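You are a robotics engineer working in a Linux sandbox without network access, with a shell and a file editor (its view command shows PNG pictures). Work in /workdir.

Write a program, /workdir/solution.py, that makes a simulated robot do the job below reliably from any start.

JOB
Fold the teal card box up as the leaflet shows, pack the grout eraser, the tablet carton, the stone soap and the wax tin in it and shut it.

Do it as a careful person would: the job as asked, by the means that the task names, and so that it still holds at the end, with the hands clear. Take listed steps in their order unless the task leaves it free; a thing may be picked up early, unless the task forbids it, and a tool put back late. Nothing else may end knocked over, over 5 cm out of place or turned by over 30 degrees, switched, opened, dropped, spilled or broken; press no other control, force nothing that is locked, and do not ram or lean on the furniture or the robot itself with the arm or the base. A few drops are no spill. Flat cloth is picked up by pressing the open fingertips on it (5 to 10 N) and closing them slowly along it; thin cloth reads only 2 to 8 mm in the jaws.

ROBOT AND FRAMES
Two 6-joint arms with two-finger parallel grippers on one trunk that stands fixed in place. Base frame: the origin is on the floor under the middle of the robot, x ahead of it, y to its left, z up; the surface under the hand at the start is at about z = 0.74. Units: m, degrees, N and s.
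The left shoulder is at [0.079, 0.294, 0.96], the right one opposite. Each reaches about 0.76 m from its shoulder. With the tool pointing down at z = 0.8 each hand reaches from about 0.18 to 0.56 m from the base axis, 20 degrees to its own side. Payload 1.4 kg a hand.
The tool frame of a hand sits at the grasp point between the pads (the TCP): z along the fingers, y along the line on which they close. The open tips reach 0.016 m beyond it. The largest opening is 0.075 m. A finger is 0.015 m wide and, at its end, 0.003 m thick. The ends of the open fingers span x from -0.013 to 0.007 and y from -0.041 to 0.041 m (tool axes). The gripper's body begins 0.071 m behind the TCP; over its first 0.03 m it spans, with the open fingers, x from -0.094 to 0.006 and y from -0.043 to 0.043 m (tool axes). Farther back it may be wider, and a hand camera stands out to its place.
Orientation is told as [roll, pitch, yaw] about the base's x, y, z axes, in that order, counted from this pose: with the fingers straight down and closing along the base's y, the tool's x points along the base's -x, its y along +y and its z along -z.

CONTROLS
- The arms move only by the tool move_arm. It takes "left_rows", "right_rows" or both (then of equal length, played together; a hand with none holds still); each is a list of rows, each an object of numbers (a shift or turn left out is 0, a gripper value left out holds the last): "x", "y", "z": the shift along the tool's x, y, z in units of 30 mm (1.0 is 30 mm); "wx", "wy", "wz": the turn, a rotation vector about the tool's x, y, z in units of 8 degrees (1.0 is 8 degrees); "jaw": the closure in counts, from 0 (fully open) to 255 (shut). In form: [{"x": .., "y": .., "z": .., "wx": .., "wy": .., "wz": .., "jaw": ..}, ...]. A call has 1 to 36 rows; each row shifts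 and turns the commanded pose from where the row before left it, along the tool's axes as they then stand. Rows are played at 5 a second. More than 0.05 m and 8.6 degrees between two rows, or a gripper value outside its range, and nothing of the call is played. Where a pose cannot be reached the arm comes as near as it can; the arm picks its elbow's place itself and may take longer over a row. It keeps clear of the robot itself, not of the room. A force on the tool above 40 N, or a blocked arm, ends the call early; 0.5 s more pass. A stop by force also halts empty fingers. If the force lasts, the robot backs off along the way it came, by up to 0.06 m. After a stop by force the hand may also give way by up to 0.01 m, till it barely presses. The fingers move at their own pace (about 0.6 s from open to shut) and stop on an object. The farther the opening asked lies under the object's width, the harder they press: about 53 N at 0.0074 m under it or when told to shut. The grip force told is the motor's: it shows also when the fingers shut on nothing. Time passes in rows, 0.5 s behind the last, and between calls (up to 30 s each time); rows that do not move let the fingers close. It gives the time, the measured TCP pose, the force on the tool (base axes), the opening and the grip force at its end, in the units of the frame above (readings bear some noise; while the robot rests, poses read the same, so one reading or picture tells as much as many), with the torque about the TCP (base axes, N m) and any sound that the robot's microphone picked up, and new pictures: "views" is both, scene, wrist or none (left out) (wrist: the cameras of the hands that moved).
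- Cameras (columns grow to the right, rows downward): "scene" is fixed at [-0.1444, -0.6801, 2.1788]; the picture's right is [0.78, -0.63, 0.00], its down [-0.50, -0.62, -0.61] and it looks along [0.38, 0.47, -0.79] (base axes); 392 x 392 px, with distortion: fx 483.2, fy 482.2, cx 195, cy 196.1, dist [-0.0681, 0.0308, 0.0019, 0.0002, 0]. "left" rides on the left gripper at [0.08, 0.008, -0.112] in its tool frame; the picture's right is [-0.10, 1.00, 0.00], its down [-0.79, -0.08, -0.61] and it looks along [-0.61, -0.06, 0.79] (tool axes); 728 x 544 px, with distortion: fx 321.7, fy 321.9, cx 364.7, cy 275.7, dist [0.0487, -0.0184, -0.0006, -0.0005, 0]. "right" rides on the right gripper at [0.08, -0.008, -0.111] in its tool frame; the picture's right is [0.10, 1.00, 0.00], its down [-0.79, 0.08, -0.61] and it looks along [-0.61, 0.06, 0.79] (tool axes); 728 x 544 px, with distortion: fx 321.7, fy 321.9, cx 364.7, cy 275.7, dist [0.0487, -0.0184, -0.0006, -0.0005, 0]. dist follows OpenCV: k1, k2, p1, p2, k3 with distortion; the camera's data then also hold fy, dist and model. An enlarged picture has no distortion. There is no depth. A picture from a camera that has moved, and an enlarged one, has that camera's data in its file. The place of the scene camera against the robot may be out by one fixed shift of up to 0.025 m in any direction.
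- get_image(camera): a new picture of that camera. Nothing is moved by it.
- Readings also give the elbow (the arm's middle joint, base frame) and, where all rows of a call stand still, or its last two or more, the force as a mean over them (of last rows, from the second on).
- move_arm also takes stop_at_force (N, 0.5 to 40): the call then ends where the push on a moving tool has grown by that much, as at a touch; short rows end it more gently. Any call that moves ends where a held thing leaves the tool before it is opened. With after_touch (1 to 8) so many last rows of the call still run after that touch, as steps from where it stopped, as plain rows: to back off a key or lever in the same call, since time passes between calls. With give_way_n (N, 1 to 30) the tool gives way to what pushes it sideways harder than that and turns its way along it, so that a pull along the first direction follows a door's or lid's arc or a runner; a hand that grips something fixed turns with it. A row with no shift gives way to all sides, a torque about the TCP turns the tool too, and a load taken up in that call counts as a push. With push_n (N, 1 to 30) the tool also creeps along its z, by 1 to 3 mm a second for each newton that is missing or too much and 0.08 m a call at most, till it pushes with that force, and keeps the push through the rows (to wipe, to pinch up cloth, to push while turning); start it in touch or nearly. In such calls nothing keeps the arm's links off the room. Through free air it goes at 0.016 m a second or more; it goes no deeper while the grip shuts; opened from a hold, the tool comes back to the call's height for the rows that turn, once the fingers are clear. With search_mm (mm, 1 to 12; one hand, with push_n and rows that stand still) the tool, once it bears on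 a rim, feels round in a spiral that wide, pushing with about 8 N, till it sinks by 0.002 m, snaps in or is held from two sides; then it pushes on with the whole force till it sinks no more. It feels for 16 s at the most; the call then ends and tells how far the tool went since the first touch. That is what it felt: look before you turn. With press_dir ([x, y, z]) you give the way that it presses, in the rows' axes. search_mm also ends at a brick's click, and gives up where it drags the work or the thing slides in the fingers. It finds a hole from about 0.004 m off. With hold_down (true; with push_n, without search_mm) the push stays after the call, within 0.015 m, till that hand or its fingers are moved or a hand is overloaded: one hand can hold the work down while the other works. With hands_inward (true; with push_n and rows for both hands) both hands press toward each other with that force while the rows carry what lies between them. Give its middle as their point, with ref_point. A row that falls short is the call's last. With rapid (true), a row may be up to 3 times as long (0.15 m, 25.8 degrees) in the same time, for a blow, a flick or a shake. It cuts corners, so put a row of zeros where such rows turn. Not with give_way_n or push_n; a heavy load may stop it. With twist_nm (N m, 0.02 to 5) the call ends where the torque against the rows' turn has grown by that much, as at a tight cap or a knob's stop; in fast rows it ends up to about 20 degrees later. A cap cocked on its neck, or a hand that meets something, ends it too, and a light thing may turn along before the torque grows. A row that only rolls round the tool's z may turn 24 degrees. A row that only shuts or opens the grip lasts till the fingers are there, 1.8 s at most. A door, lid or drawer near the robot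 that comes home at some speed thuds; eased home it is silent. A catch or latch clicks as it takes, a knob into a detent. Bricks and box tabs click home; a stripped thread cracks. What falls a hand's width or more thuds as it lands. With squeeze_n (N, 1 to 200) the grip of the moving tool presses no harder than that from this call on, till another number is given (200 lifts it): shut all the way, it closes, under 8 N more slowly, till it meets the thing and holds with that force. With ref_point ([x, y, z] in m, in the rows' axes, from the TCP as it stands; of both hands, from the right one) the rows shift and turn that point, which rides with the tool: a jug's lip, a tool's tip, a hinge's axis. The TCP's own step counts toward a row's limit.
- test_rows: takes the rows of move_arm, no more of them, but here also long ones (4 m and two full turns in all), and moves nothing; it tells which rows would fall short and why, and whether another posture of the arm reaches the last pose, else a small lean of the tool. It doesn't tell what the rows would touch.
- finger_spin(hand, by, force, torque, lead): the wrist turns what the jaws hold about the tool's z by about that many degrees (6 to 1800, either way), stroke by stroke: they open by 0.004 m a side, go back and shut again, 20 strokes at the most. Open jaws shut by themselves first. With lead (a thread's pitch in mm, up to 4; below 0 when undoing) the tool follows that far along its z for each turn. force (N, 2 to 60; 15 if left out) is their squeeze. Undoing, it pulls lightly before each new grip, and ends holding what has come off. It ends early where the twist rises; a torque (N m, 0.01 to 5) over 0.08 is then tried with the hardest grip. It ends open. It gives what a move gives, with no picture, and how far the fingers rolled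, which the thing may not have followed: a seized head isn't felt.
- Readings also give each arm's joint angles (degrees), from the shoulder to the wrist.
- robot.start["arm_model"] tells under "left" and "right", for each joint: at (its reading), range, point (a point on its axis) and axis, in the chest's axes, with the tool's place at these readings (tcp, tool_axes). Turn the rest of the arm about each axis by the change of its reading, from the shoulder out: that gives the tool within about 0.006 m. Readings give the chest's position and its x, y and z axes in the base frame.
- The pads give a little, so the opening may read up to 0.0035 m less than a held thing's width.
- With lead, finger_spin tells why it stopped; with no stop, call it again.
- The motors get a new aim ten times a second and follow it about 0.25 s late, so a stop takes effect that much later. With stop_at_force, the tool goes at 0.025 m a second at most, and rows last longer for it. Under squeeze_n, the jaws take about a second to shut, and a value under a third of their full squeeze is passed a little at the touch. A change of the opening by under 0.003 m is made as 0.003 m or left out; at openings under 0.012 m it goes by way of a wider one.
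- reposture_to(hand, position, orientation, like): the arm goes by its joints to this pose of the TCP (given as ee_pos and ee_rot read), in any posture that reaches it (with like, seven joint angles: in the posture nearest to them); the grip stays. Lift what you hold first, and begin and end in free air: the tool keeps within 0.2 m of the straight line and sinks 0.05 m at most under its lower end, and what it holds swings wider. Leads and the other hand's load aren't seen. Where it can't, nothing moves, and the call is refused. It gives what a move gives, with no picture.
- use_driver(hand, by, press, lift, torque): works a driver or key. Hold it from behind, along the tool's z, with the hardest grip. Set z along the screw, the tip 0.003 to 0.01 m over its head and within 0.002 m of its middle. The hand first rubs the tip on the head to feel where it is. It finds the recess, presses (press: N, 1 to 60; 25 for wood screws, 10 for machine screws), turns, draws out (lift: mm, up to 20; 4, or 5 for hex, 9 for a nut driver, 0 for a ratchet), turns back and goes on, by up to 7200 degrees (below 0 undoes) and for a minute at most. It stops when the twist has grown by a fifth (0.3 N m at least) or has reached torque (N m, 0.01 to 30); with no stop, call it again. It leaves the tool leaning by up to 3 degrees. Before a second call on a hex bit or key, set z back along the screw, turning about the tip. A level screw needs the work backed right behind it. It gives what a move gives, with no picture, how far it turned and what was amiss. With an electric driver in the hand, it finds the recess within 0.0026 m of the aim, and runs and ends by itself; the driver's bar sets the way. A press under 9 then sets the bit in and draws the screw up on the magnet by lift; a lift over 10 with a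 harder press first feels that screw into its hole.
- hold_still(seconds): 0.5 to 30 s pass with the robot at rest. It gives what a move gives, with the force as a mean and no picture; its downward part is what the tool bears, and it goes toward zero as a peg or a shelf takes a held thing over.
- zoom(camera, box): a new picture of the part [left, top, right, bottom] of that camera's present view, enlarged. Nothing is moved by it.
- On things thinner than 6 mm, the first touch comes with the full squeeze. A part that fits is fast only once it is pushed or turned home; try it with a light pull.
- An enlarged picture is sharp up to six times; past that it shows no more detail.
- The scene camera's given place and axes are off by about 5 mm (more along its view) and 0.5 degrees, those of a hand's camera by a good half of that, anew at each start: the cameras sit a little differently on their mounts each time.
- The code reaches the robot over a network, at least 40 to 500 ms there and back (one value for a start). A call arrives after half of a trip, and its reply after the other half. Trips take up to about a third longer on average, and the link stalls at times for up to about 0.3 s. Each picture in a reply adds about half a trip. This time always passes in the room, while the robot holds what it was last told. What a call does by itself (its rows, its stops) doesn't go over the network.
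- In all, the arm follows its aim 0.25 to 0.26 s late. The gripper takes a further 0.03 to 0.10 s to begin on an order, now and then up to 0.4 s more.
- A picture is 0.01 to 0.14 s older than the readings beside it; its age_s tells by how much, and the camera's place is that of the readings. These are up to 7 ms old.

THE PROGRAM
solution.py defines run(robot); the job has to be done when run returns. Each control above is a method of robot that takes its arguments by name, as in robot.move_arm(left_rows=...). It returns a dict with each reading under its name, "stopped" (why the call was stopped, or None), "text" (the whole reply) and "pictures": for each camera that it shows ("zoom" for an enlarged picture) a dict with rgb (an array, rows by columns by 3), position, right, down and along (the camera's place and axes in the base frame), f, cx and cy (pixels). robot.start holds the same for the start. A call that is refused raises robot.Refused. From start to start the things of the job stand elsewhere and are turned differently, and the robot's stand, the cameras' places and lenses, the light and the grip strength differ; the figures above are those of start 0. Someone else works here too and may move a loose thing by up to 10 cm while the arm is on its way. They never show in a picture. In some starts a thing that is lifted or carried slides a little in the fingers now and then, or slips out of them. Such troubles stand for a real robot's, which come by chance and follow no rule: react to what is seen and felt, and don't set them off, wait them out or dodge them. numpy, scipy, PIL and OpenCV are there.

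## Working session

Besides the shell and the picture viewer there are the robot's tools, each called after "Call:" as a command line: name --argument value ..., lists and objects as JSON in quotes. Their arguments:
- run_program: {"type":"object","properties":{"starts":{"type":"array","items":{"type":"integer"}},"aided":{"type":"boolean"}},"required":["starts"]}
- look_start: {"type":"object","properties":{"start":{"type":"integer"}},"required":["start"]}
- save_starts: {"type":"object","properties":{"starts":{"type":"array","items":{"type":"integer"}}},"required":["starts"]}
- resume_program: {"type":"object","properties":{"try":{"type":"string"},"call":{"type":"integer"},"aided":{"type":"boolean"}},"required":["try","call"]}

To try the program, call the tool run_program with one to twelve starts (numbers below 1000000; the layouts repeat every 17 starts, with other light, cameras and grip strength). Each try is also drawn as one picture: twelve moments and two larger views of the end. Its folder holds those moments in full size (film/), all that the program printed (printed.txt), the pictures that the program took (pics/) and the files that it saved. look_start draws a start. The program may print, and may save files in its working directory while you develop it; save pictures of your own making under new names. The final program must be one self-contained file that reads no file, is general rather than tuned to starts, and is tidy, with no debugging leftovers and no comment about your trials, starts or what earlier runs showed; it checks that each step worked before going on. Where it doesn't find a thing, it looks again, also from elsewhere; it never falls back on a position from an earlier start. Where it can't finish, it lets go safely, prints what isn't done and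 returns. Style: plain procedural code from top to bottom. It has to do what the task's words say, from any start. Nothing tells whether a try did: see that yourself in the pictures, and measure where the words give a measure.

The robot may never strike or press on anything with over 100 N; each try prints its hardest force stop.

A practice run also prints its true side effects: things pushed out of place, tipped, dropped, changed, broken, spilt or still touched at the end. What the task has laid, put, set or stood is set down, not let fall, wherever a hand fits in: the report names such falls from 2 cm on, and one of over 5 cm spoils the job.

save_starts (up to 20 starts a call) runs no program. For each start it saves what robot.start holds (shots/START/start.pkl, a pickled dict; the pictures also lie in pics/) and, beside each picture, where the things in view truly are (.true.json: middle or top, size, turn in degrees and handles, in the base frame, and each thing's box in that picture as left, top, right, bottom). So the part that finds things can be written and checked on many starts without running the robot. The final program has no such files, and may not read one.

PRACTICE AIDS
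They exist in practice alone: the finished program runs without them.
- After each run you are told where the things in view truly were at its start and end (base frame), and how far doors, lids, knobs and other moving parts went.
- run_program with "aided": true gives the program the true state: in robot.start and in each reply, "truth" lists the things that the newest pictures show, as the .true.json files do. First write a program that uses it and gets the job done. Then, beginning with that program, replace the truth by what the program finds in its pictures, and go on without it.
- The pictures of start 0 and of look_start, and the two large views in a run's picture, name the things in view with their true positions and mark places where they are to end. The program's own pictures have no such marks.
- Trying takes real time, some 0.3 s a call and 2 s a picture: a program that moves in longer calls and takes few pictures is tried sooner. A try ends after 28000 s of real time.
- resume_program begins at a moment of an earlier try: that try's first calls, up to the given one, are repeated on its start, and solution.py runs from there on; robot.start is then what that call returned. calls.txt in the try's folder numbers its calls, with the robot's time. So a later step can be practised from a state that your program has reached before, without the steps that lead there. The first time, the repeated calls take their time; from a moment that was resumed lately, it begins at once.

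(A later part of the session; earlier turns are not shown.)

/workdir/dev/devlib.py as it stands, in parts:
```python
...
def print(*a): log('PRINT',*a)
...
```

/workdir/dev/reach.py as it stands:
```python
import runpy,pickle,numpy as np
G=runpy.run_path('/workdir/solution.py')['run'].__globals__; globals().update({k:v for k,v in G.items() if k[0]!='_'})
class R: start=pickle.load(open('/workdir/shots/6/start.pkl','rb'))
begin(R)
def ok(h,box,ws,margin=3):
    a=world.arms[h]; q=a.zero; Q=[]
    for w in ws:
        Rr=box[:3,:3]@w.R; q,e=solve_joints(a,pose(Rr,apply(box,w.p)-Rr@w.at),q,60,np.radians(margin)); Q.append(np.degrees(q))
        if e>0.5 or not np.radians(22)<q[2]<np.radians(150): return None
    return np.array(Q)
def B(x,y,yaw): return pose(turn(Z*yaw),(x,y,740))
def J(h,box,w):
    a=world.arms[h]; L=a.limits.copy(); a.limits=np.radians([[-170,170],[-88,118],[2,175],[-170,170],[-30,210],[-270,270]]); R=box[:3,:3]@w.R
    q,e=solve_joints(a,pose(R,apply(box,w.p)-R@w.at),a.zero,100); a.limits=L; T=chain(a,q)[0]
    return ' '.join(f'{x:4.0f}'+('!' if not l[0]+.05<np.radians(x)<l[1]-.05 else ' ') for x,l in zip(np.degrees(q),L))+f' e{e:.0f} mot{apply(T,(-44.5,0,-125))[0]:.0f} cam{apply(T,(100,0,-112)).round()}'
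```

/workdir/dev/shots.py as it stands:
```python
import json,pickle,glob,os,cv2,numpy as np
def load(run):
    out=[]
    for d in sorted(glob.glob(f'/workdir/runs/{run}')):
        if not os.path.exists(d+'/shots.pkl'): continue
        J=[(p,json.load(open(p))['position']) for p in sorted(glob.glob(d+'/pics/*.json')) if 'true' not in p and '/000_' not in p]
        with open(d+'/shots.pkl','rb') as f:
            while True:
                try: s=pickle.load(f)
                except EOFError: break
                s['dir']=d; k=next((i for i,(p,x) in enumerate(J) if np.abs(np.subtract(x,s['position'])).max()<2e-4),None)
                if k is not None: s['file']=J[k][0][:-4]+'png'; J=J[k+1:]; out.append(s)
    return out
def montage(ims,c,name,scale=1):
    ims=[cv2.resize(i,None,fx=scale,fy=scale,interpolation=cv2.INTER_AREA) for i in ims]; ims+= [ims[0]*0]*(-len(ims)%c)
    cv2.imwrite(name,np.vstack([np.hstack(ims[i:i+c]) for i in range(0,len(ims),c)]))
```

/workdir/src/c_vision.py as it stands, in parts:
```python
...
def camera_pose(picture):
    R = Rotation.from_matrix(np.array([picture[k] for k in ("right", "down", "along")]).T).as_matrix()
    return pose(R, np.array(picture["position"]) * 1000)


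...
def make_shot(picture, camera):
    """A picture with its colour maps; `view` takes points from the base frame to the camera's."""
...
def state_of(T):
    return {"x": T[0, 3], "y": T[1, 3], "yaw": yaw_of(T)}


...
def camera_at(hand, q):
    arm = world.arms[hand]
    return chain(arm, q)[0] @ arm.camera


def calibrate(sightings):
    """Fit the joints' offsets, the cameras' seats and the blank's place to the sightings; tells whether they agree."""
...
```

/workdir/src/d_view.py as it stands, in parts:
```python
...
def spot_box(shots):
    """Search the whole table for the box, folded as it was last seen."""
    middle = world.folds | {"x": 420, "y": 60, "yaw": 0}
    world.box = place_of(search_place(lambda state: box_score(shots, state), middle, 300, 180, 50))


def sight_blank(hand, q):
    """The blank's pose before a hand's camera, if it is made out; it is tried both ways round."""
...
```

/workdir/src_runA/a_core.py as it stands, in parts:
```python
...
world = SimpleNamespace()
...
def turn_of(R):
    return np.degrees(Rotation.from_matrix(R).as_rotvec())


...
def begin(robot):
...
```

```bash
cd /workdir; cat src/d_view.py src/g_main.py src/f_pack.py
```

```text
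# ---------------------------------------------------------------- looking about

def view_way(hand, target, azimuth, slant, distance, rise=20):
    """A waypoint in the base frame from which the hand's camera sees the target above its fingers."""
    camera = world.arms[hand].camera
    sight = camera[:3, :3] @ turn(rise * X) @ Z
    R = leaning(heading(azimuth), slant, heading(azimuth)) @ tool(sight, X).T
    return way(target - distance * R @ sight, R, at=camera[:3, 3])


def viewpoint(hand, w):
    """Joint angles for such a waypoint, or None if it isn't easy to get to."""
    q = joints_for(hand, w, np.eye(4))
    return q if q is not None and easy(hand, q, 5) and headroom(hand, [q])[0] > 35 else None


def in_sight(hand, w, points):
    """The share of the points that the camera sees from a waypoint, clear of its own gripper."""
    x, y, z = apply(inverse(pose(w.R @ world.arms[hand].camera[:3, :3], w.p)), points).T
    return ((abs(x) < 1.05 * z) & (y > -0.78 * z) & (y < abs(x) - 0.15 * z)).mean()


def viewpoints(hand, points, slants=(38, 48, 27), distances=(320, 380, 440)):
    """Joint angles from which the hand's camera sees most of the points, each from a new side."""
    target = (points.min(0) + points.max(0)) / 2
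    home = unit((world.arms[hand].points[0] - target) * (1, 1, 0))
    azimuths, taken = [a for a in range(0, 360, 20) if heading(a) @ home > -0.5], []
    ways = {view: view_way(hand, target, *view) for view in product(azimuths, slants, distances)}
    for view in sorted(ways, key=lambda view: view[2] / 2000 + slants.index(view[1]) / 25 - in_sight(hand, ways[view], points)):
        if all(heading(view[0]) @ heading(a) < 0.51 for a in taken) and (q := viewpoint(hand, ways[view])) is not None:
            taken.append(view[0])
            yield q


def nearest_first(hand, qs):
    qs, order = list(qs), [world.arms[hand].q]
    while qs:
        order.append(qs.pop(np.argmin([abs(q - order[-1]).max() for q in qs])))
    return order[1:]


def spread_viewpoints(hand, target, count=7):
    """Viewpoints all round the target, in arm postures that differ as much as may be."""
    ways = [view_way(hand, target, *view, rise=12) for view in product(range(0, 360, 20), (4, 24, 40, 54), (230, 320))]
    found, chosen = np.array([q for w in ways if (q := viewpoint(hand, w)) is not None]), []
    while len(chosen) < min(count, len(found)):
        gaps = np.linalg.norm((found[:, None] - (chosen or [found.mean(0)])) * (1.5, 1.5, 1.5, 1, 1, 0.5), axis=2)
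        chosen.append(found[gaps.min(1).argmax()])
    return nearest_first(hand, chosen)


def look(camera, q=None, jaw=None):
    """A new shot from the scene camera or from a hand's, taken from these joint angles if any are given."""
    if q is not None:
        travel({camera: q}, jaw)
    for _ in range(4):
        before = [read_joints(hand) for hand in HANDS]
        call("get_image", camera=camera)
        if np.degrees(abs(np.subtract([read_joints(hand) for hand in HANDS], before))).max() < 0.12:
            break
        wait(0.5)
    if camera not in world.reply["pictures"]:
        raise Trouble("there is no picture")
    picture = world.reply["pictures"][camera]
    return make_shot(picture, camera_at(camera, true_joints(camera)) if camera in HANDS else camera_pose(picture))


def overview():
    """Shots of the whole table, from the scene camera and from high up with each hand's."""
    shots, ring = [], vec(420, 60, TABLE) + [260 * heading(a) for a in range(0, 360, 20)]
    for hand in HANDS:
        park(OTHER[hand])
        shots += [look(hand, q, 0) for q in islice(viewpoints(hand, ring, distances=(420, 480)), 1)]
    park(*HANDS)
    return shots + [look("scene")]


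def spot_box(shots):
    """Search the whole table for the box, folded as it was last seen."""
    middle = world.folds | {"x": 420, "y": 60, "yaw": 0}
    world.box = place_of(search_place(lambda state: box_score(shots, state), middle, 300, 180, 50))


def sight_blank(hand, q):
    """The blank's pose before a hand's camera, if it is made out; it is tried both ways round."""
    shot, fits = look(hand, q, 0), []
    for box in (world.box, world.box @ about(53 * Y, 180 * Z)):
        state = search_place(lambda state: box_score([shot], state), world.folds | state_of(box), 80, 20)
        fits.append((box, *fit_blank(shot, shot.view @ place_of(state))))
    box, view, weight, agreeing = max(fits, key=lambda fit: fit[3])
    if agreeing > 130:
        world.box = box
    return [(hand, true_joints(hand), view, weight)] if agreeing > 80 and box is world.box else []


def find_blank():
    """Find the flat blank, and learn from views of it where the hands and their cameras truly are."""
    shots = [make_shot(picture, camera_pose(picture)) for picture in world.reply["pictures"].values()]
    for _ in range(3):
        spot_box(shots)
        sightings = []
        for hand in HANDS[::-1]:
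            park(OTHER[hand])
            for q in spread_viewpoints(hand, apply(world.box, 40 * Y + 70 * (hand == "right") * shoulderward(hand))):
                sightings += sight_blank(hand, q)
        if min(sum(sighting[0] == hand for sighting in sightings) for hand in HANDS) > 2 and calibrate(sightings):
            return
        shots = overview()
    raise Trouble("the blank isn't to be made out")


def survey(*worked):
    """See from two sides where the box lies and how far its panels are folded."""
    world.live = sorted({*world.live, *worked})
    for again in range(4):
        hand = "left" if world.box[1, 3] > -120 else "right"
        park(OTHER[hand])
        points = apply(world.box, box_points(world.folds))
        shots = [look(hand, q, 0) for q in nearest_first(hand, islice(viewpoints(hand, points), 2 + (again > 0)))]
        was = world.folds | state_of(world.box)
        state, share = fit_box(shots, was, world.live if again else worked, world.live, *((120, 40) if again else (40, 20)))
        if share > (0.42, 0.36, 0.3, 0.25)[again]:
            world.box, world.folds = place_of(state), {name: state[name] for name in PANELS}
            if np.linalg.norm(apply(world.box, box_points(world.folds)).mean(0) - points.mean(0)) < 60 or again > 1:
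                return
        elif again:
            spot_box(overview())
    raise Trouble("the box isn't to be made out")


def note_obstacles():
    tops = [apply(T, good_corners(name)) for name, T in world.goods.items() if not in_the_box(name)]
    world.obstacles = np.vstack([np.zeros((0, 3)) if world.tray is None else apply(world.tray, TRAY_TOP), *tops])


def find_goods(*names):
    """Look for the goods from where the hands are, then where they were last seen, and then all over the table."""
    known = [world.goods[name][:2, 3] for name in names if name in world.goods]
    missing = list(names)

    def note(shots):
        found = {name: T for name in missing if (T := fit_good(shots, name)) is not None}
        world.goods.update(found)
        note_obstacles()
        return [name for name in missing if name not in found]

    low = min(HANDS, key=lambda hand: tool_pose(hand)[2, 3])
    if len(names) == 1 and tool_pose(low)[2, 3] < TABLE + 130:
        missing = note([look(low)])
    for middle in ([np.mean(known, 0)] if known else []) + [(430, -190), (420, 20), (420, -380), (400, 220), (400, 420)]:
        hand, shots = "left" if middle[1] > 60 else "right", []
        points = vec(*middle, TABLE) + [120 * heading(a) for a in range(0, 360, 20)]
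        for q in islice(viewpoints(hand, points, (27, 16, 38), (300, 360)), 2 if missing else 0):
            if missing:
                park(OTHER[hand])
                shots.append(look(hand, q, 0))
                missing = note(shots)
    if missing:
        raise Trouble(f"the {missing[0]} isn't to be seen")


def find_tray():
    """Find the tray, under the goods or else where it was last put."""
    lying = [T for name, T in world.goods.items() if not in_the_box(name)] or [world.tray]
    middle = np.mean(lying, 0)[:3, 3]
    hand, ring = "left" if middle[1] > 60 else "right", middle + [150 * heading(a) for a in range(0, 360, 20)]
    park(OTHER[hand])
    views = islice(viewpoints(hand, ring, (27, 16, 38), (340, 400)), 2)
    tray = fit_tray([look(hand, q, 0) for q in nearest_first(hand, views)], middle)
    reversed_ = world.tray is not None and tray[:3, 0] @ world.tray[:3, 0] < 0
    world.tray = tray @ pose(turn(180 * reversed_ * Z))
    note_obstacles()


# ---------------------------------------------------------------- the job

def back_off():
    """Set down what is held, let go, and lift low hands clear; a hand that pins the box goes last."""
    for hand in sorted(HANDS, key=lambda hand: -world.reply[hand + "_opening"]):
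        (p, R), opening = aimed(hand), world.reply[hand + "_opening"] * 1000
        carrying = opening > 20 and world.reply[hand + "_gripper_force"] > 10
        ways = [way((*p[:2], 12), R, step=10)] if carrying and p[2] > 20 else []
        p = ways[0].p if ways else p
        if p[2] < 130:
            away, jaw = p + 12 * Z - 35 * R[:, 2], opening + (14 if carrying else 28) if opening > 1 else None
            ways += [way(p, R, jaw=jaw, rows=3), way(p + 12 * Z, R), way(away, R), way(away + 60 * Z, R)]
        for w in ways:
            with suppress(Trouble):
                move(hand, [w], squeeze_n=200)


def try_once(what, check, step, *arguments):
    """Do a step, let go if it goes wrong, and look at what came of it."""
    try:
        step(*arguments)
    except Trouble as trouble:
        print(f"Trouble with {what}: {trouble}.")
        world.cramped = str(trouble) == "out of reach"
        back_off()
    try:
        check()
    except Trouble:
        back_off()
        check()


def attempt(what, done, check, step, *arguments, tries=4):
    """Try a step till it is seen to be done."""
    for _ in range(tries):
        if not done():
            try_once(what, check, step, *arguments)
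    if not done():
        raise Trouble(f"{what} didn't succeed")


def find_place(usual, step, *arguments):
    """The new place nearest to the usual one where the box lies free and the step is within easy reach."""
    now, weights = vec(*world.box[:2, 3], yaw_of(world.box)), (1, 1, 2)
    shifts = sorted(product((0, -20, 20, -40, 40), (0, 30, -30, 60, 90), (0, 10, -10, 20, -20, 30)),
                    key=lambda shift: np.linalg.norm(vec(*shift) * weights))
    places = [place for place in np.add(usual, shifts) if np.linalg.norm((place - now) * weights) > 14]
    for margin, place in product((7, 4), places):
        if lies_free(on_table(*place)) and rehearse(step, *arguments, margin=margin, box=on_table(*place)):
            return place
    raise Trouble("there is no room")


def make_room(usual, step, *arguments):
    """Move the box if a step can't be done where it lies."""
    for _ in range(16):
        if not world.cramped and rehearse(step, *arguments):
            return
        place, world.cramped = find_place(usual, step, *arguments), False
        try_once("moving the box", survey, move_box, place)
    raise Trouble("the box can't be moved")


def at_place(usual, step, *arguments):
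    make_room(usual, step, *arguments)
    step(*arguments)


def fold(what, names, least, usual, step, *arguments, tries=4, also=lambda: True):
    """Do a folding step till the panels are seen to stand at the least angle."""
    attempt(what, lambda: all(world.folds[name] > angle for name, angle in zip(names, least)) and also(),
            lambda: survey(*names), at_place, usual, step, *arguments, tries=tries)


def move_tray(goal, check):
    def arrived():
        return np.linalg.norm((world.tray - goal)[:3, 3]) < 20 and abs(yaw_of(inverse(goal) @ world.tray)) < 12

    grips = list(product([goal], ((83, 0), (-83, 0), (0, 108), (0, -108)), (1, -1), (0, 15)))
    attempt("moving the tray", arrived, check, choose, slide_tray, grips)


def find_goods_and_tray():
    find_goods(*GOODS)
    find_tray()


def clear_the_way():
    """Find the goods, and slide their tray aside if it lies where both hands have to work."""
    find_goods_and_tray()
    intrusion = max([y for x, y, _ in world.obstacles if x < 480], default=0)
    if intrusion > 45:
        world.tray_home = world.tray
        move_tray(pose(p=(15 - intrusion) * Y) @ world.tray, find_goods_and_tray)


def raise_sides():
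    for name in ("side+", "side-"):
        fold("raising a side", [name], [80], SIDES_PLACE, raise_side, name, tries=9)
    world.live += [name for name in PANELS if "ear" in name]


def close_front():
    chain_names = ["front", "top", "inner"]
    fold("folding the front ears", ["front ear+", "front ear-"], [EAR_IN] * 2, EARS_PLACE, fold_ears, "front")
    fold("raising the front wall", chain_names, [20], EARS_PLACE, start_front)
    world.clicks = 0
    fold("locking the front wall", chain_names, [78], MAIN_PLACE, lock_front, tries=6, also=lambda: world.clicks)
    locked = chain_names + ["front ear+", "front ear-", "side+", "side-"]
    world.folds.update(dict.fromkeys(locked, 90))
    world.live = [name for name in world.live if name not in locked]


def close_back():
    fold("folding the back ears", ["back ear+", "back ear-"], [EAR_IN] * 2, MAIN_PLACE, fold_ears, "back")
    fold("raising the back wall", ["back", "lid", "flap"], [22], MAIN_PLACE, raise_back)


def shape_lid():
    for name in ("wing-", "wing+"):
        fold("folding a wing", [name], [86], WINGS_PLACE, bend_up, name, 154, 20, -10, 19)
    fold("folding the flap", ["flap"], [48], MAIN_PLACE, bend_up, "flap", 114, 0.5, 18, 19)


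def pack_and_shut():
    for name in GOODS:
        if not in_the_box(name):
            pack(name)
    shut_lid()


def check_packing(name):
    find_goods(name)
    survey()


def pack_goods():
    for _ in range(3):
        with suppress(Trouble):
            make_room(MAIN_PLACE, pack_and_shut)
        for name in GOODS:
            attempt(f"packing the {name}", lambda: in_the_box(name), lambda: check_packing(name),
                    at_place, MAIN_PLACE, pack, name, tries=5)
        make_room(MAIN_PLACE, shut_lid)
        find_goods(*GOODS)
        if all(map(in_the_box, GOODS)):
            return
    raise Trouble("the goods don't lie in the box")


def tidy_goods():
    """Set down anew what lies where the lid's wings and flap come down."""
    find_goods(*GOODS)
    for name in GOODS:
        if not in_the_box(name, (79, 55)):
            try_once(f"tidying the {name}", lambda: check_packing(name), at_place, MAIN_PLACE, pack, name)


def check_lid():
    survey("back", "lid", "flap")


def lid_beyond(back, lid):
    return world.folds["back"] > back and world.folds["lid"] > lid


def close_lid():
    """Shut the lid; if it springs open, lay it back and see to the wings, the flap and the goods before the next try."""
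    for lid in (63, 61, 65, 63):
        try_once("shutting the lid", check_lid, at_place, MAIN_PLACE, shut_lid, lid)
        if lid_beyond(72, 70) and not lid_beyond(82, 85):
            try_once("pressing the lid", check_lid, at_place, MAIN_PLACE, press_lid_again)
        if lid_beyond(79, 82):
            return
        attempt("opening the lid", lambda: world.folds["back"] + world.folds["lid"] < 72, check_lid,
                at_place, MAIN_PLACE, choose, open_lid, [(0,), (25,), (50,)])
        shape_lid()
        tidy_goods()
        pack_goods()
    raise Trouble("the lid doesn't stay shut")


def put_tray_back():
    if world.tray_home is not None:
        world.goods, world.obstacles = {}, apply(world.tray_home, TRAY_TOP)
        attempt("pushing the box aside", lambda: lies_free(world.box), survey, push_box_aside, tries=5)
        move_tray(world.tray_home, find_tray)


def run(robot):
    begin(robot)
    steps = {"find the blank": find_blank, "find the goods": clear_the_way, "raise the sides": raise_sides,
             "fold and lock the front wall": close_front, "raise the back wall": close_back,
             "fold the lid's wings and flap": shape_lid, "pack the goods": pack_goods, "shut the lid": close_lid,
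             "put the tray back": put_tray_back}
    try:
        for name in list(steps):
            steps[name]()
            del steps[name]
    except Trouble as trouble:
        print(f"Stopped, as {trouble}. Not done: {'; '.join(steps)}.")
        back_off()
    for hand in HANDS:
        with suppress(Trouble):
            park(hand)


# ---------------------------------------------------------------- packing

def slide_tray(goal, spot, camera, pitch):
    """Take the tray by its rim and slide it to the goal."""
    spot, ahead = vec(*spot, TRAY_FLOOR), camera * cross(Z, unit((*spot, 0)))
    start, end, R = inverse(world.box) @ world.tray, inverse(world.box) @ goal, leaning(ahead, pitch, ahead)
    if world.rehearsal:
        world.obstacles = world.obstacles[:0]
    park("left")
    approach("right", placed(start, [way(spot + 60 * Z, R, jaw=28)])[0])
    move("right", placed(start, touch_down(spot, R, 3) + [way(spot, R, -2 * Z, jaw=0, rows=4)])
         + placed(end, [way(spot, R, -2 * Z + 3 * unit((end[:3, :3].T @ (end - start)[:3, 3])), step=12)]))
    let_go("right", 28)
    if not world.rehearsal:
        world.tray = goal


def push_box_aside():
    park("left")
    approach("right", front_way(-110, 70))
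    move("right", [front_way(-90, 24), front_way(-5, 24, 1.5, rows=8), front_way(-40, 30), front_way(-60, 110)])
    world.box = world.box @ pose(p=60 * Y)


def footprint(name, T, grown=(0, 0)):
    """The level bounds, in the box's frame, of a thing that lies at T there."""
    corners = apply(T, good_corners(name))[:, :2]
    return corners.min(0) - grown, corners.max(0) + grown


def free_slot(name):
    """A thing's place in the box, or the nearest free one if another thing has come to lie there."""
    usual, half = vec(*GOODS[name].slot, CARD), vec(*GOODS[name].size[:2]) / 2
    taken = [footprint(other, inverse(world.box) @ T) for other, T in world.goods.items() if other != name and in_the_box(other)]

    def cost(slot):
        low, high = footprint(name, pose(p=slot), (1, 4))
        overlaps = [max(0, (np.minimum(high, b) - np.maximum(low, a)).min()) for a, b in taken]
        return 5 * sum(overlaps) + np.linalg.norm(slot - usual) / 2

    spots = product(*(np.linspace(-limit, limit, 15) for limit in (72, 49) - half), [CARD])
    return min([usual, *map(np.array, spots)], key=cost)


def grips(hand, frame, yaws, tilts):
    """By pitch, the least tilted tool axes within easy reach for a grip across a thing that lies at frame."""
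    found = {}
    for pitch, tilt, yaw in product((0, 7, 14, 21, 28), tilts, yaws):
        if pitch not in found:
            R = turn(tilt * X) @ turn(yaw * Z) @ leaning(X, pitch, X)
            qs = (joints_for(hand, way(height * Z, R), frame) for height in (76, 6))
            if all(q is not None and easy(hand, q, world.rehearsal or 2) for q in qs):
                found[pitch] = R, abs(tilt)
    return found


def plan_packing(name, slot):
    """A hand, and tool axes for taking a thing and for setting it down, that tilt it as little as may be."""
    any_way, tilts = name == "wax tin", (0, 8, 16) if slot[1] > 0 else (0,)
    for hand in ("right", "left"):
        puts = grips(hand, world.box @ pose(p=slot), (0, 180, 30, -30, 60, -60)[:6 if any_way else 2], tilts)
        takes = puts and grips(hand, world.goods[name], range(0, 360, 45 if any_way else 180), (0, 7, -7))
        plans = [(abs(a - b) + 0.1 * a + takes[a][1] + puts[b][1] / 2, a, b) for a, b in product(takes, puts) if abs(a - b) < 15]
        if plans:
            return hand, takes[min(plans)[1]][0], puts[min(plans)[2]][0]
    raise Trouble(f"the {name} is out of reach")


def offset_seen(hand, name, frame):
    """How a thing that should lie at this frame of the box's is seen to be shifted and turned against it."""
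    expected = world.box @ frame
    seen = expected if world.rehearsal else fit_good([look(hand)], name, expected[2, 3] - TABLE)
    if seen is None:
        return None
    offset = inverse(expected) @ seen
    return vec(*offset[:2, 3], 0), 0 if name == "wax tin" else (yaw_of(offset) + 90) % 180 - 90


def aim_at(hand, name, lying, pick):
    """Where a thing is seen to lie from just above it; a large correction is checked by another look."""
    height = 30
    for enough in (7, 12, 20):
        move(hand, placed(lying, [way(height * Z, pick)]))
        offset = offset_seen(hand, name, lying)
        if offset is None:
            height += 20
            continue
        shift, spin = offset
        if np.linalg.norm(shift) > 35 or abs(spin) > 25:
            break
        lying = lying @ pose(turn(spin * Z), shift)
        if np.linalg.norm(shift) < enough:
            return lying
    raise Trouble(f"the {name} has been moved")


def held_width(hand, name):
    width = GOODS[name].size[1] if world.rehearsal else world.reply[hand + "_opening"] * 1000 + 1.5
    if width < 14:
        raise Trouble(f"the {name} isn't in the fingers")
    return width


def pack(name):
    """Take a thing across its width, with a last look from just above it, and set it down in its place in the box."""
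    if world.rehearsal:
        world.obstacles = world.obstacles[:0]
    width, place = GOODS[name].size[1], free_slot(name)
    hand, pick, put = plan_packing(name, place)
    lying, slot = inverse(world.box) @ world.goods[name], pose(p=place + abs(put[2, 1]) * width / 2 * Z)
    park(OTHER[hand])
    approach(hand, placed(lying, [way(76 * Z, pick, jaw=min(width + (10 if in_the_box(name) else 24), 75))])[0])
    lying = aim_at(hand, name, lying, pick)
    move(hand, placed(lying, [way(27 * Z, pick)]))
    settle(hand)
    move(hand, placed(lying, [way(6 * Z, pick, step=10), way(6 * Z, pick, jaw=0, rows=5)]), squeeze_n=25)
    move(hand, placed(lying, [way(74 * Z, pick)]))
    held_width(hand, name)
    approach(hand, placed(slot, [way(74 * Z, put)])[0])
    move(hand, placed(slot, [way(32 * Z, put)]))
    width = held_width(hand, name)
    settle(hand)
    move(hand, placed(slot, [way(6 * Z, put, step=10), way(6 * Z, put, jaw=width + 7, rows=3), way(76 * Z, put)]), squeeze_n=200)
    if not world.rehearsal:
        world.goods[name] = world.box @ pose(p=place)
```

```bash
cd /workdir; cat src/c_vision.py; cat dev/c63.py; cat dev/c61.py
```

```text
# ---------------------------------------------------------------- pictures

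def camera_pose(picture):
    R = Rotation.from_matrix(np.array([picture[k] for k in ("right", "down", "along")]).T).as_matrix()
    return pose(R, np.array(picture["position"]) * 1000)


def project(picture, points):
    """Pixels of points given in the camera's frame, and whether each is in the picture."""
    depth = np.maximum(points[..., 2], 10.0)
    x, y = points[..., 0] / depth, points[..., 1] / depth
    k1, k2, p1, p2, _ = picture.get("dist", np.zeros(5))
    r = np.minimum(x * x + y * y, 2.6)
    s = 1 + k1 * r + k2 * r * r
    u = picture["f"] * (x * s + 2 * p1 * x * y + p2 * (r + 2 * x * x)) + picture["cx"]
    v = picture.get("fy", picture["f"]) * (y * s + p1 * (r + 2 * y * y) + 2 * p2 * x * y) + picture["cy"]
    rows, columns = picture["rgb"].shape[:2]
    return np.stack([u, v], -1), (depth > 20) & (u > 3) & (v > 3) & (u < columns - 4) & (v < rows - 4)


def sample(image, pixels, order=1):
    return map_coordinates(image, [pixels[..., 1], pixels[..., 0]], order=order, mode="nearest")


def make_shot(picture, camera):
    """A picture with its colour maps; `view` takes points from the base frame to the camera's."""
    rgb = cv2.GaussianBlur(picture["rgb"].astype(np.float32), (0, 0), 0.8)
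    colour, light = rgb[..., 1:].mean(-1) - rgb[..., 0], rgb.mean(-1)
    teal, hsv = colour / (light + 8), cv2.cvtColor(rgb / 255, cv2.COLOR_RGB2HSV)
    dark = cv2.morphologyEx(((hsv[..., 1] * light / (light + 8) < 0.3) & (light < 50)).astype(np.uint8), cv2.MORPH_OPEN, np.ones((5, 5)))
    hidden = cv2.dilate(dark, np.ones((7, 7)))
    card = np.clip((teal - 0.28) / 0.12, -1, 1)
    seams = cv2.GaussianBlur(cv2.morphologyEx(card, cv2.MORPH_BLACKHAT, np.ones((9, 9))) * (1 - hidden), (0, 0), 2)
    card = np.minimum(card, np.where(abs(hsv[..., 0] - 182) < 26, 1, 0)) * (1 - dark)
    return SimpleNamespace(picture=picture, view=inverse(camera), colour=colour, light=light, teal=teal, hsv=hsv,
                           dark=dark, hidden=hidden, seams=seams, card=card[::2, ::2].astype(np.float32))


def silhouette(shot, polygons, shrink):
    """The part of the picture, shrunk by a whole factor, that polygons in the base frame cover."""
    pixels = project(shot.picture, apply(shot.view, np.vstack(polygons)))[0] * 16 / shrink
    mask = np.zeros(shot.light[::shrink, ::shrink].shape, np.uint8)
    for polygon in np.split(pixels.astype(np.int32), np.cumsum([len(p) for p in polygons])[:-1]):
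        cv2.fillPoly(mask, [polygon], 1, shift=4)
    return mask


def covered(evidence, mask):
    return cv2.mean(evidence, mask)[0] * cv2.countNonZero(mask)


def climb(score, state, moves, scales):
    """Better a state by each of the moves, either way, at ever smaller scales."""
    best = score(state)
    for scale, change in product(scales, moves):
        for sign in (1, -1):
            for _ in range(8):
                trial = state | {key: state[key] + sign * scale * by for key, by in change.items()}
                value = score(trial)
                if value <= best:
                    break
                state, best = trial, value
    return state


def place_of(state):
    return on_table(state["x"], state["y"], state["yaw"])


def state_of(T):
    return {"x": T[0, 3], "y": T[1, 3], "yaw": yaw_of(T)}


def search_place(score, state, reach, swing, spacing=40):
    """The best place for a thing within this reach and swing of where the state has it."""
    shifts = list(product(np.arange(-reach, reach + 1, spacing), repeat=2))
    seeds = [state] + [max((state | {"x": state["x"] + dx, "y": state["y"] + dy, "yaw": state["yaw"] + by} for dx, dy in shifts),
                           key=score) for by in np.arange(-swing, swing + 1, 20)]
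    return max((climb(score, seed, SLIDES, spacing / vec(3, 6, 12)) for seed in seeds), key=score)


def find_edges(shot, points, outward, along, width):
    """For model edge points in the camera's frame: the card's edge nearest to each across its line."""
    pixels, ok = project(shot.picture, points)
    tangent = project(shot.picture, points + 0.1 * along)[0] - pixels
    normal = tangent[:, ::-1] * (1, -1) / (np.linalg.norm(tangent, axis=1)[:, None] + 1e-9)
    normal *= np.sign(((project(shot.picture, points + 0.1 * outward)[0] - pixels) * normal).sum(1))[:, None]
    offsets = np.arange(-width - 2, width + 2.1, 0.5)
    line = pixels[:, None] + normal[:, None] * offsets[:, None]
    profile = sample(shot.colour, line) if width < 10 else 150 * np.clip(sample(shot.teal, line), 0.15, 0.5)
    drop, offsets = (profile[:, :-4] - profile[:, 4:]) * (1 - sample(shot.hidden, line, 0)[:, 2:-2]), offsets[2:-2]
    best = (drop * np.exp(-0.35 * (offsets / width) ** 2))[:, 1:-1].argmax(1) + 1
    a, b, c = (drop[np.arange(len(best)), best + k] for k in (-1, 0, 1))
    ok &= (b > 8) & (a > 0) & (c > 0) & (b >= a) & (b >= c)
    shift = offsets[best] + 0.25 * (a - c) / np.minimum(a - 2 * b + c, -1e-6)
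    return pixels + normal * shift[:, None], normal, ok


# ---------------------------------------------------------------- finding the box

SLIDES = [{"x": 1}, {"y": 1}, {"yaw": 0.4}]
CHAINS = {"front": ("front", "top"), "inner": ("top", "inner"), "back": ("back", "lid")}


def box_score(shots, state):
    """How well the box, placed and folded so, explains the teal in the pictures and the ears' cut edges."""
    place = place_of(state)
    poses = {name: place @ T for name, T in panel_poses(state).items()}
    polygons = [apply(poses[name], panel.corners) for name, panel in PANELS.items()]
    tops = [apply(poses[name], PANELS[name].top) for name in PANELS if "ear" in name and state["side" + name[-1]] > 45]
    total = 0
    for shot in shots:
        total += covered(shot.card, silhouette(shot, polygons, 2))
        if tops:
            pixels, seen = project(shot.picture, apply(shot.view, tops))
            total += 10 * (sample(shot.seams, pixels) * seen).sum()
    return total


def visible_edges(shot, state):
    """The points of the panels' rims that should show as an edge of the teal: their panels, places and directions."""
    poses = np.array([place_of(state) @ T for T in panel_poses(state).values()])
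    eyes = np.array([inverse(shot.view @ T)[:3, 3] for T in poses])
    spots = RIMS.points + np.outer(eyes[RIMS.panel, 2] > CARD / 2, CARD * Z)
    T = shot.view @ poses[RIMS.panel]
    points, outward, along = (np.einsum("nij,nj->ni", T[:, :3, :3], v) for v in (spots, RIMS.outward, cross(RIMS.outward, Z)))
    points += T[:, :3, 3]
    pixels, seen = project(shot.picture, points)
    normal = project(shot.picture, points + 0.1 * along)[0] - pixels
    normal = normal[:, ::-1] * (1, -1) / (np.linalg.norm(normal, axis=1)[:, None] + 1e-9)
    normal *= np.sign(((project(shot.picture, points + 0.1 * outward)[0] - pixels) * normal).sum(1))[:, None]
    mask = silhouette(shot, [apply(T, panel.corners) for T, panel in zip(poses, PANELS.values())], 1)
    facing = RIMS.cut & ((outward * points).sum(1) < -0.45 * np.linalg.norm(points, axis=1))
    seen &= (facing | (sample(mask, pixels + 3 * normal, 0) == 0)) & (sample(shot.hidden, pixels, 0) == 0)
    for i, (T, eye, panel) in enumerate(zip(poses, eyes, PANELS.values())):
        rays = apply(inverse(shot.view @ T), points) - eye
        share = (CARD / 2 - eye[2]) / rays[:, 2]
        seen &= (RIMS.panel == i) | (share < 0) | (share > 0.99) | ~within(panel.outline, eye + share[:, None] * rays)
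    return RIMS.panel[seen], spots[seen], points[seen], outward[seen], along[seen]


def refine_box(shots, state, slack):
    """Fit the state's values, each with its slack, to the edges; gives it and the share of edges that agree."""
    keys, start, aims = list(slack), state, np.zeros((len(shots), 3))
    spread = np.r_[list(slack.values()), np.full(aims.size, 0.15)]
    x = np.zeros(len(spread))

    def changed(x):
        return start | {key: start[key] + by for key, by in zip(keys, x)}

    for width in (9, 6, 4, 3):
        matches, expected = [], 0
        for shot in shots:
            panels, spots, *edges = visible_edges(shot, changed(x))
            found, normal, ok = find_edges(shot, *edges, width)
            matches.append((shot, panels[ok], spots[ok], found[ok], normal[ok]))
            expected += len(ok)

        def misses(x):
            poses, out = place_of(changed(x)) @ np.array(list(panel_poses(changed(x)).values())), [x / spread]
            for (shot, panels, spots, found, normal), aim in zip(matches, x[len(keys):].reshape(-1, 3)):
                T = (pose(turn(aim)) @ shot.view @ poses)[panels]
                pixels = project(shot.picture, np.einsum("nij,nj->ni", T[:, :3, :3], spots) + T[:, :3, 3])[0]
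                out.append(((pixels - found) * normal).sum(1) / 2)
            return np.concatenate(out)

        fit = least_squares(misses, x, loss="cauchy", f_scale=width / 6, x_scale=spread, max_nfev=6)
        x = fit.x
    return changed(x), (abs(fit.fun[len(x):]) < 1).sum() / (expected + 20)


def fit_box(shots, state, worked, live, reach, swing):
    """The box's place and folds: those just worked on may be at any angle, the live ones near where they were."""
    def score(trial):
        return box_score(shots, trial) - sum(abs(trial[name] - state[name]) * (0.1 if name in worked else 2) for name in live)

    def unfold(best):
        for _ in range(2):
            for name in worked:
                group = CHAINS.get(name, (name,))
                angles = np.arange(-24, 135, 4) if len(group) == 1 else np.arange(0, 101, 14)
                best = max([best] + [best | dict(zip(group, values)) for values in product(angles, repeat=len(group))], key=score)
            best = climb(score, best, SLIDES + bends, (6, 3))
        return best

    bends = [{name: 1} for name in live] + [{name: 1, child: -1} for name in live for child in live if PANELS[child].parent == name]
    starts = [state] + [search_place(score, start, reach, swing) for start in (state, state | dict.fromkeys(worked, 90))]
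    best = climb(score, max(map(unfold, starts), key=score), SLIDES + bends, (2,))
    return refine_box(shots, best, dict.fromkeys(("x", "y", "yaw"), 10) | {name: 10 if name in worked else 3 for name in live})


def fit_blank(shot, view):
    """Refine the flat blank's pose in the camera's frame; gives it, its weight matrix and the points that agree."""
    points, outward = blank_rim()
    for width in (30, 20, 12, 6, 4, 3, 3):
        out = outward @ view[:3, :3].T
        found, normal, ok = find_edges(shot, apply(view, points), out, cross(out, view[:3, 2]), width)
        if ok.sum() < 40:
            return view, None, 0

        def misses(x):
            pixels = project(shot.picture, apply(nudge(x) @ view, points[ok]))[0]
            return np.r_[((pixels - found[ok]) * normal[ok]).sum(1), x / (3, 3, 3, 10, 10, 10) * width / 4]

        fit = least_squares(misses, np.zeros(6), loss="cauchy", f_scale=max(width / 8, 0.4))
        view = nudge(fit.x) @ view
    spread = np.linalg.inv(fit.jac.T @ fit.jac) * 2.0 + np.diag(vec(0.1, 0.1, 0.1, 0.4, 0.4, 0.4) ** 2)
    return view, np.linalg.cholesky(np.linalg.inv(spread)).T, (abs(fit.fun[:-6]) < 1).sum()


def camera_at(hand, q):
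    arm = world.arms[hand]
    return chain(arm, q)[0] @ arm.camera


def calibrate(sightings):
    """Fit the joints' offsets, the cameras' seats and the blank's place to the sightings; tells whether they agree."""
    box, prior = world.box, np.r_[ERROR_SPREAD, ERROR_SPREAD, 30, 100, 100]

    def misses(x):
        for hand, errors in zip(HANDS, (x[:17], x[17:34])):
            set_errors(world.arms[hand], USUAL_ERRORS + errors)
        world.box = box @ nudge((0, 0, *x[34:], 0))
        out = []
        for hand, q, view, weight in sightings:
            error = inverse(camera_at(hand, q)) @ world.box @ inverse(view)
            out.append(weight @ np.r_[np.degrees(cv2.Rodrigues(error[:3, :3])[0].ravel()), error[:3, 3]])
        return np.concatenate(out + [x / prior])

    x = np.zeros(37)
    for loss in ("soft_l1", "cauchy"):
        x = least_squares(misses, x, loss=loss, f_scale=2.5, x_scale=prior).x
    left_over = abs(misses(x))
    return left_over[-37:].max() < 6 and (left_over[:-37].reshape(-1, 6).max(1) > 8).sum() <= 2


# ---------------------------------------------------------------- finding the goods

GOODS = {"tablet carton": SimpleNamespace(size=(66, 42, 19), hue=132, slot=(-36, 25)),
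         "stone soap": SimpleNamespace(size=(62, 38, 18), hue=272, slot=(37, 28)),
         "grout eraser": SimpleNamespace(size=(58, 30, 19), hue=219, slot=(-36, -24)),
         "wax tin": SimpleNamespace(size=(44, 44, 19), hue=19, slot=(37, -22))}
TRAY_FLOOR = 4.0
TRAY_TOP = np.array(list(product(np.linspace(-85, 85, 9), np.linspace(-110, 110, 11), [12])))


def good_corners(name):
    length, width, height = GOODS[name].size
    if name == "wax tin":
        return np.array([heading(a) * width / 2 + z * Z for a in range(0, 360, 20) for z in (0, height)])
    return np.array(list(product((-length / 2, length / 2), (-width / 2, width / 2), (0, height))))


def in_the_box(name, half=(91, 69)):
    return (abs(apply(inverse(world.box) @ world.goods[name], good_corners(name))[:, :2]) < half).all()


def hull_score(shot, evidence, corners):
    """The evidence that a convex thing with these corners covers, and its area in the picture."""
    hull = cv2.convexHull((project(shot.picture, apply(shot.view, corners))[0] * 16).astype(np.int32))
    mask = cv2.fillConvexPoly(np.zeros(evidence.shape, np.uint8), hull, 1, shift=4)
    return covered(evidence, mask), cv2.contourArea(hull) / 256


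def good_evidence(shot, name):
    """Per pixel: 1 for the thing's colour, -1 against it, and little where print, glare or the gripper may cover it."""
    hue, saturation, _ = np.moveaxis(shot.hsv, -1, 0)
    near = np.clip((24 - abs((hue - GOODS[name].hue + 180) % 360 - 180)) / 6, -1, 1)
    evidence = np.minimum(near, np.clip((saturation - (0.42 if name == "wax tin" else 0.29)) / 0.06, -1, 1))
    bright = shot.light > 0.85 * np.percentile(shot.light, 85)
    return (np.where(bright, np.maximum(evidence, -0.15), evidence) * (1 - shot.dark)).astype(np.float32)


def on_plane(shot, pixel, z):
    camera = inverse(shot.view)
    ray = camera[:3, :3] @ vec(*(pixel - (shot.picture["cx"], shot.picture["cy"])) / shot.picture["f"], 1)
    return camera[:3, 3] + ray * (z - camera[2, 3]) / min(ray[2], -0.01)


def fit_good(shots, name, floor=TRAY_FLOOR):
    """Where a thing lies, by the patch of its colour that has its shape and size; None if there is none."""
    maps, corners, best = [good_evidence(shot, name) for shot in shots], good_corners(name) + floor * Z, (0.3, None)

    def scores(state):
        return np.array([hull_score(shot, evidence, apply(place_of(state), corners)) for shot, evidence in zip(shots, maps)])

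    def score(state):
        return scores(state)[:, 0].sum()

    for i, (shot, evidence) in enumerate(zip(shots, maps)):
        patches = cv2.morphologyEx(cv2.morphologyEx((evidence > 0).astype(np.uint8), cv2.MORPH_OPEN, np.ones((3, 3))),
                                   cv2.MORPH_CLOSE, np.ones((11, 11)))
        _, _, stats, centres = cv2.connectedComponentsWithStats(patches)
        for area, centre in sorted(zip(stats[1:, 4], centres[1:]), key=lambda patch: -patch[0])[:5]:
            x, y, _ = on_plane(shot, centre, TABLE + floor + 14)
            seeds = [{"x": x, "y": y, "yaw": yaw} for yaw in range(0, 1 if name == "wax tin" else 180, 30)]
            if 170 < x < 720 and abs(y) < 560 and 0.25 < area / scores(seeds[0])[i, 1] < 1.6:
                moves = SLIDES[:2] + [{"yaw": 2}] * (name != "wax tin")
                state = climb(score, max((climb(score, seed, moves, (5, 2.5)) for seed in seeds), key=score), moves, (1.2, 0.6, 0.6))
                filled = np.divide(*scores(state)[i])
                if filled > best[0]:
                    best = filled, place_of(state) @ pose(p=floor * Z)
    return best[1]


def fit_tray(shots, middle):
    """The tray's place, by its colour being cooler than the table's round it."""
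    maps, corners = [], np.array(list(product((-85, 85), (-110, 110), (0, 12))))
    for shot in shots:
        rgb = cv2.GaussianBlur(shot.picture["rgb"].astype(np.float32), (0, 0), 2)
        cool = (rgb[..., 2] - rgb[..., 0]) / (shot.light + 8) - 0.3 * np.log(shot.light + 8)
        levels = []
        for radius, share in ((165, 30), (80, 50)):
            pixels, seen = project(shot.picture, apply(shot.view, middle + [radius * heading(a) for a in range(0, 360, 4)]))
            seen &= (sample(shot.hidden, pixels, 0) == 0) & (sample(shot.hsv[..., 1], pixels) < 0.35)
            levels.append(np.percentile(np.r_[sample(cool, pixels)[seen], cool.mean()], share))
        evidence = np.clip((cool - np.mean(levels)) / 0.05, -1, 1) * (1 - shot.dark) * (shot.hsv[..., 1] < 0.35)
        maps.append(evidence.astype(np.float32))

    def score(state):
        return sum(hull_score(shot, evidence, apply(place_of(state), corners))[0] for shot, evidence in zip(shots, maps))

    seeds = [{"x": middle[0], "y": middle[1], "yaw": yaw} for yaw in range(0, 180, 20)]
    return place_of(max((climb(score, seed, SLIDES[:2] + [{"yaw": 0.8}], (8, 4, 2)) for seed in seeds), key=score))
import sys,time; exec(open('dev/shots.py').read()); import glob
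exec(''.join(open(f).read() for f in sorted(glob.glob('src/[a-y]_*.py'))))
np.set_printoptions(precision=1,suppress=True,linewidth=200)
for n in sys.argv[1:]:
    S=load('049_start'+n); start=pickle.load(open(f'shots/{n}/start.pkl','rb'))
    begin(SimpleNamespace(start=start))
    spot_box([make_shot(p,camera_pose(p)) for p in start['pictures'].values()]); print(state_of(world.box))
    si=[]; t=time.time(); _fb=fit_blank; A=[]
    def fit_blank(*a): r=_fb(*a); A.append(int(r[2])); return r
    for s in S[:14]:
        pic=s['picture']|{'rgb':cv2.imread(s['file'])[...,::-1].copy()}; hand=s['hand']
        look=lambda *a: make_shot(pic,camera_at(hand,s['q'])); true_joints=lambda h:s['q']
        si+=sight_blank(hand,None)
    print(A,len(si),calibrate(si),state_of(world.box),time.time()-t)
import sys; exec(open('dev/shots.py').read()); import glob
exec(''.join(open(f).read() for f in sorted(glob.glob('src/[a-y]_*.py'))))
np.set_printoptions(precision=1,suppress=True,linewidth=200)
S=load('049_start61'); start=pickle.load(open('shots/61/start.pkl','rb'))
begin(SimpleNamespace(start=start))
spot_box([make_shot(p,camera_pose(p)) for p in start['pictures'].values()]); print(state_of(world.box))
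si=[]
for s in S[:14]:
    pic=s['picture']|{'rgb':cv2.imread(s['file'])[...,::-1].copy()}; hand=s['hand']
    shot=make_shot(pic,camera_at(hand,s['q']))
    state=search_place(lambda state: box_score([shot], state), world.folds | state_of(world.box), 80, 20)
    view,weight,agreeing=fit_blank(shot,shot.view@place_of(state))
    T=inverse(shot.view)@view
    print(s['file'][-13:],np.round([state[k] for k in('x','y','yaw')]),agreeing,T[:3,3],turn_of(T[:3,:3]),np.degrees(s['q']))
    if agreeing>80: si.append((hand,s['q'],view,weight))
pickle.dump((si,world.box),open('/tmp/si61.pkl','wb'))
_ls=least_squares
def least_squares(f,x,**k):
    r=_ls(f,x,**k); print(r.x[:17],r.x[17:34],r.x[34:],sep='\n'); m=f(r.x); print(m[:-37].reshape(-1,6)); print(m[-37:]); return r
print(calibrate(si))
```

```bash
cd /workdir; cat > dev/c64.py <<'E'
import sys,time; exec(open('dev/shots.py').read()); import glob
exec(''.join(open(f).read() for f in sorted(glob.glob('src/[a-y]_*.py'))))
np.set_printoptions(precision=1,suppress=True,linewidth=200)
for n in sys.argv[1:]:
    S=load('049_start'+n); start=pickle.load(open(f'shots/{n}/start.pkl','rb'))
    begin(SimpleNamespace(start=start))
    spot_box([make_shot(p,camera_pose(p)) for p in start['pictures'].values()]); print(state_of(world.box))
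    si=[]; t=time.time(); _fb=fit_blank; A=[]
    def fit_blank(*a): r=_fb(*a); A.append(int(r[2])); return r
    for s in S[:14]:
        pic=s['picture']|{'rgb':cv2.imread(s['file'])[...,::-1].copy()}; hand=s['hand']
        look=lambda *a: make_shot(pic,camera_at(hand,s['q'])); true_joints=lambda h:s['q']
        r=sight_blank(hand,None); si+=r
        if r:
            T=camera_at(hand,s['q'])@r[0][2]; print(hand,A[-2:],T[:3,3],turn_of(T[:3,:3]))
        else: print(hand,A[-2:],'none')
    _ls=least_squares
    def least_squares(f,x,**k):
        r=_ls(f,x,**k); m=f(r.x); print(m[:-37].reshape(-1,6)); print(m[-37:]); return r
    print(A,len(si),calibrate(si),state_of(world.box),time.time()-t)
E
timeout 300 python3 dev/c64.py 61
```

```text
{'x': np.float64(615.8333333333334), 'y': np.float64(201.66666666666666), 'yaw': np.float64(110.0)}
right [91, 380] [509.1 177.3 752. ] [  2.8  -0.4 -70.5]
right [374, 102] [508.8 177.  754.8] [  3.   -0.7 -70.2]
right [376, 86] [510.  175.2 753.4] [  3.1  -1.2 -70.3]
right [408, 76] [512.  173.8 751.1] [  3.2  -1.5 -70.4]
right [52, 61] none
right [273, 135] [493.4 161.7 727.1] [ -0.9  -0.3 -70.2]
right [271, 143] [510.3 181.6 755.8] [  3.7  -0.7 -70.2]
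left [414, 75] [520.5 158.9 743.4] [  0.8  -3.  -71.5]
left [0, 37] none
left [239, 33] [491.1 164.9 722.7] [ -1.2   1.  -71.4]
left [331, 71] [518.7 161.9 749.5] [  0.4  -2.9 -71.5]
left [310, 158] [511.1 156.9 739.6] [ -0.9  -2.7 -71.3]
left [252, 60] [519.  158.5 744.8] [ -0.3  -4.5 -71. ]
left [278, 51] [513.  163.9 741.8] [  0.8  -3.  -71.1]
[[ -1.8   2.6   0.8   1.3   0.   -0.7]
 [  0.5  -0.1  -0.4   1.2  -0.8   0.5]
 [  0.2   0.2  -0.2   0.3  -0.   -0.4]
 [  0.6   1.4  -0.   -0.2  -0.2  -0.7]
 [-44.7  -1.    8.4 -10.2  25.5  10.4]
 [  8.4  -2.6  -3.3  -0.4  -7.7  -1.5]
 [ -2.5  -1.2  -2.5  -1.2   0.4  -0.3]
 [  4.4  32.5  11.6  10.8  14.9 -37.7]
 [ -1.   -5.4  -1.2  -2.8  -0.7  -1.3]
 [ -0.4  -1.4  -2.4  -0.3   0.5   1.2]
 [  8.1   4.2  10.7   9.9 -12.2   2. ]
 [ -1.5  -0.1  -0.6  -1.    0.8   2.2]]
[-1.3  1.3 -0.6  1.3  1.  -0.1  0.1  0.   0.1 -0.4 -0.5 -0.9 -1.3 -0.2  0.1 -1.3 -0.2 -1.1  0.9 -1.9  1.7 -0.2  0.1 -0.3  1.   1.1 -1.3 -0.5  0.2 -1.5 -0.1 -0.1  1.3 -0.8 -0.  -0.1 -0.1]
[[ -1.9   2.7   1.2   1.    0.9  -0.3]
 [  0.5  -0.1  -0.1   0.8  -0.6   0.7]
 [ -0.    0.2   0.   -0.    0.1  -0.2]
 [ -0.1   1.1   0.   -0.6   0.5  -0.4]
 [-45.5  -1.1   9.  -11.9  27.3  11.4]
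 [  7.8  -2.3  -2.7  -0.9  -4.7  -0.4]
 [ -1.2   0.3  -1.2   1.1   0.5  -1. ]
 [  5.6  34.5  13.   14.7  15.5 -40.3]
 [ -0.   -3.6   0.3  -1.4  -0.5  -0.4]
 [ -0.6  -0.7  -1.   -0.6   0.5   0.5]
 [  8.3   4.7  12.3  10.  -12.5   0.2]
 [ -0.1   0.1   0.5   0.2  -0.3   0.8]]
[-0.9  0.9 -0.1  1.2  0.9 -0.  -0.2 -0.2  0.  -0.8 -0.4 -0.5 -0.9  0.3  0.1 -0.7  0.5 -0.7  2.3 -2.7  1.6 -0.1  0.2 -0.5  0.6  0.7 -1.1  0.1  0.1 -1.7  0.2 -0.1  0.7  0.  -0.  -0.1 -0.1]
[91, 380, 374, 102, 376, 86, 408, 76, 52, 61, 273, 135, 271, 143, 414, 75, 0, 37, 239, 33, 331, 71, 310, 158, 252, 60, 278, 51] 12 False {'x': np.float64(503.3493077386705), 'y': np.float64(166.94488625003655), 'yaw': np.float64(-70.89777637866631)} 7.473380088806152
```

```bash
cd /workdir; for s in 56 59; do grep -n -E "SURVEY|PRINT|CKPT" runs/049_start$s/log.txt | cut -c1-330 | sed -n '/wing/,$p' | awk '/no posture/{c++} c<2' | tail -8; done; cat dev/feas.py | head -60; cat dev/m1.py
```

```text
106:  SURVEY [293. 304.] -91 box -6,-8,-1 z0 t0 back:33 wing-:94 top:84 | err -1.3,-1.1,-0.6  sh 0.55 t 642.2 n 255
109:  SURVEY [287. 301.] -90 box 2,-7,0 z0 t0 back:33 wing-:94 wing+:93 top:84 | err 0.5,-0.7,-0.3  sh 0.62 t 690.1 n 263
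110:PRINT Trouble with moving the box: no posture reaches.
111:  SURVEY [287. 301.] -90 box 0,-1,-0 z0 t0 back:33 wing-:94 wing+:93 top:84 | err 0.2,-0.7,-0.3  sh 0.48 t 696.0 n 267
97:  SURVEY [296. 305.] -91 box -4,-6,-1 z0 t0 back:33 inner:98? wing-:93 top:82 | err -0.5,1.0,0.2  sh 0.60 t 630.0 n 245
100:  SURVEY [291. 301.] -90 box 4,-4,1 z0 t0 back:32 inner:98? wing-:93 wing+:93 top:82 | err 0.8,0.4,-0.1  sh 0.59 t 677.8 n 253
101:PRINT Trouble with moving the box: no posture reaches.
102:  SURVEY [291. 301.] -90 box 1,0,-0 z0 t0 back:32 inner:98? wing-:93 wing+:93 top:82 | err -0.5,1.0,0.2  sh 0.59 t 683.8 n 257
exec(open('/workdir/dev/reach.py').read())
import builtins,sys,time,os; print=builtins.print
S={'side+':80,'side-':80}; FE=S|{'front ear+':86,'front ear-':86}; LK={k:90 for k in FE}|{'front':90,'top':90,'inner':90}; BE=LK|{'back ear+':86,'back ear-':86}; BK=BE|{'back':45,'lid':8}
def sides():
    for n in ('side+','side-'): raise_side(n)
def wings():
    for n in ('wing+','wing-'): bend_up(n,154,20,-10,19)
T={'sides':({},sides,(),(-100,-90,-80)),'fe':(S,fold_ears,('front',),(-40,-30,-20,-10,0,10,20)),'sf':(FE,start_front,(),(-50,-40,-30,-20,-10,0)),'lock':(FE|{'front':39},lock_front,(),(-50,-40,-30,-20,-10,0)),
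 'be':(LK,fold_ears,('back',),(-40,-30,-20,-10,0,10,20)),'back':(BE,choose,(raise_back,[(15,),(25,),(35,)]),(-50,-40,-30,-20,-10,0,10)),'wings':(BK,wings,(),(-120,-110,-100,-90,-80,-70)),'flap':(BK,bend_up,("flap",154,20,18,19),(-50,-40,-30,-20,-10,0)),
 'shut':(BK,shut_lid,(),(-40,-30,-20,-10,0,10,20))}
world.box=np.eye(4); world.reply=world.reply|{'left_opening':0.04}
xs=range(*map(int,os.environ.get("XS","290 451 20").split()))
for k in sys.argv[1:]:
    F,step,args,yaws=T[k]; t0=time.time(); print(k,'x',list(xs),'yaw',yaws)
    for y in range(380,60,-40):
        row=[]
        for yaw in yaws:
            r=''
            for x in xs:
                world.folds=dict.fromkeys(PANELS,0.)|F; b=on_table(x,y,yaw)
                r+='.' if not rehearse(step,*args,margin=2,box=b) else '#' if rehearse(step,*args,margin=7,box=b) else 'o'
            row.append(r)
        print(f'{y:4d}',' '.join(row))
    print(round(time.time()-t0),'s')
def run(robot):
    restore(robot); dev(PICS=1,QUIET=bool(SIM),HIDE=ALL)
    steps(clear_the_way,raise_sides,close_front,close_back,shape_lid,pack_goods,close_lid,put_tray_back)
```

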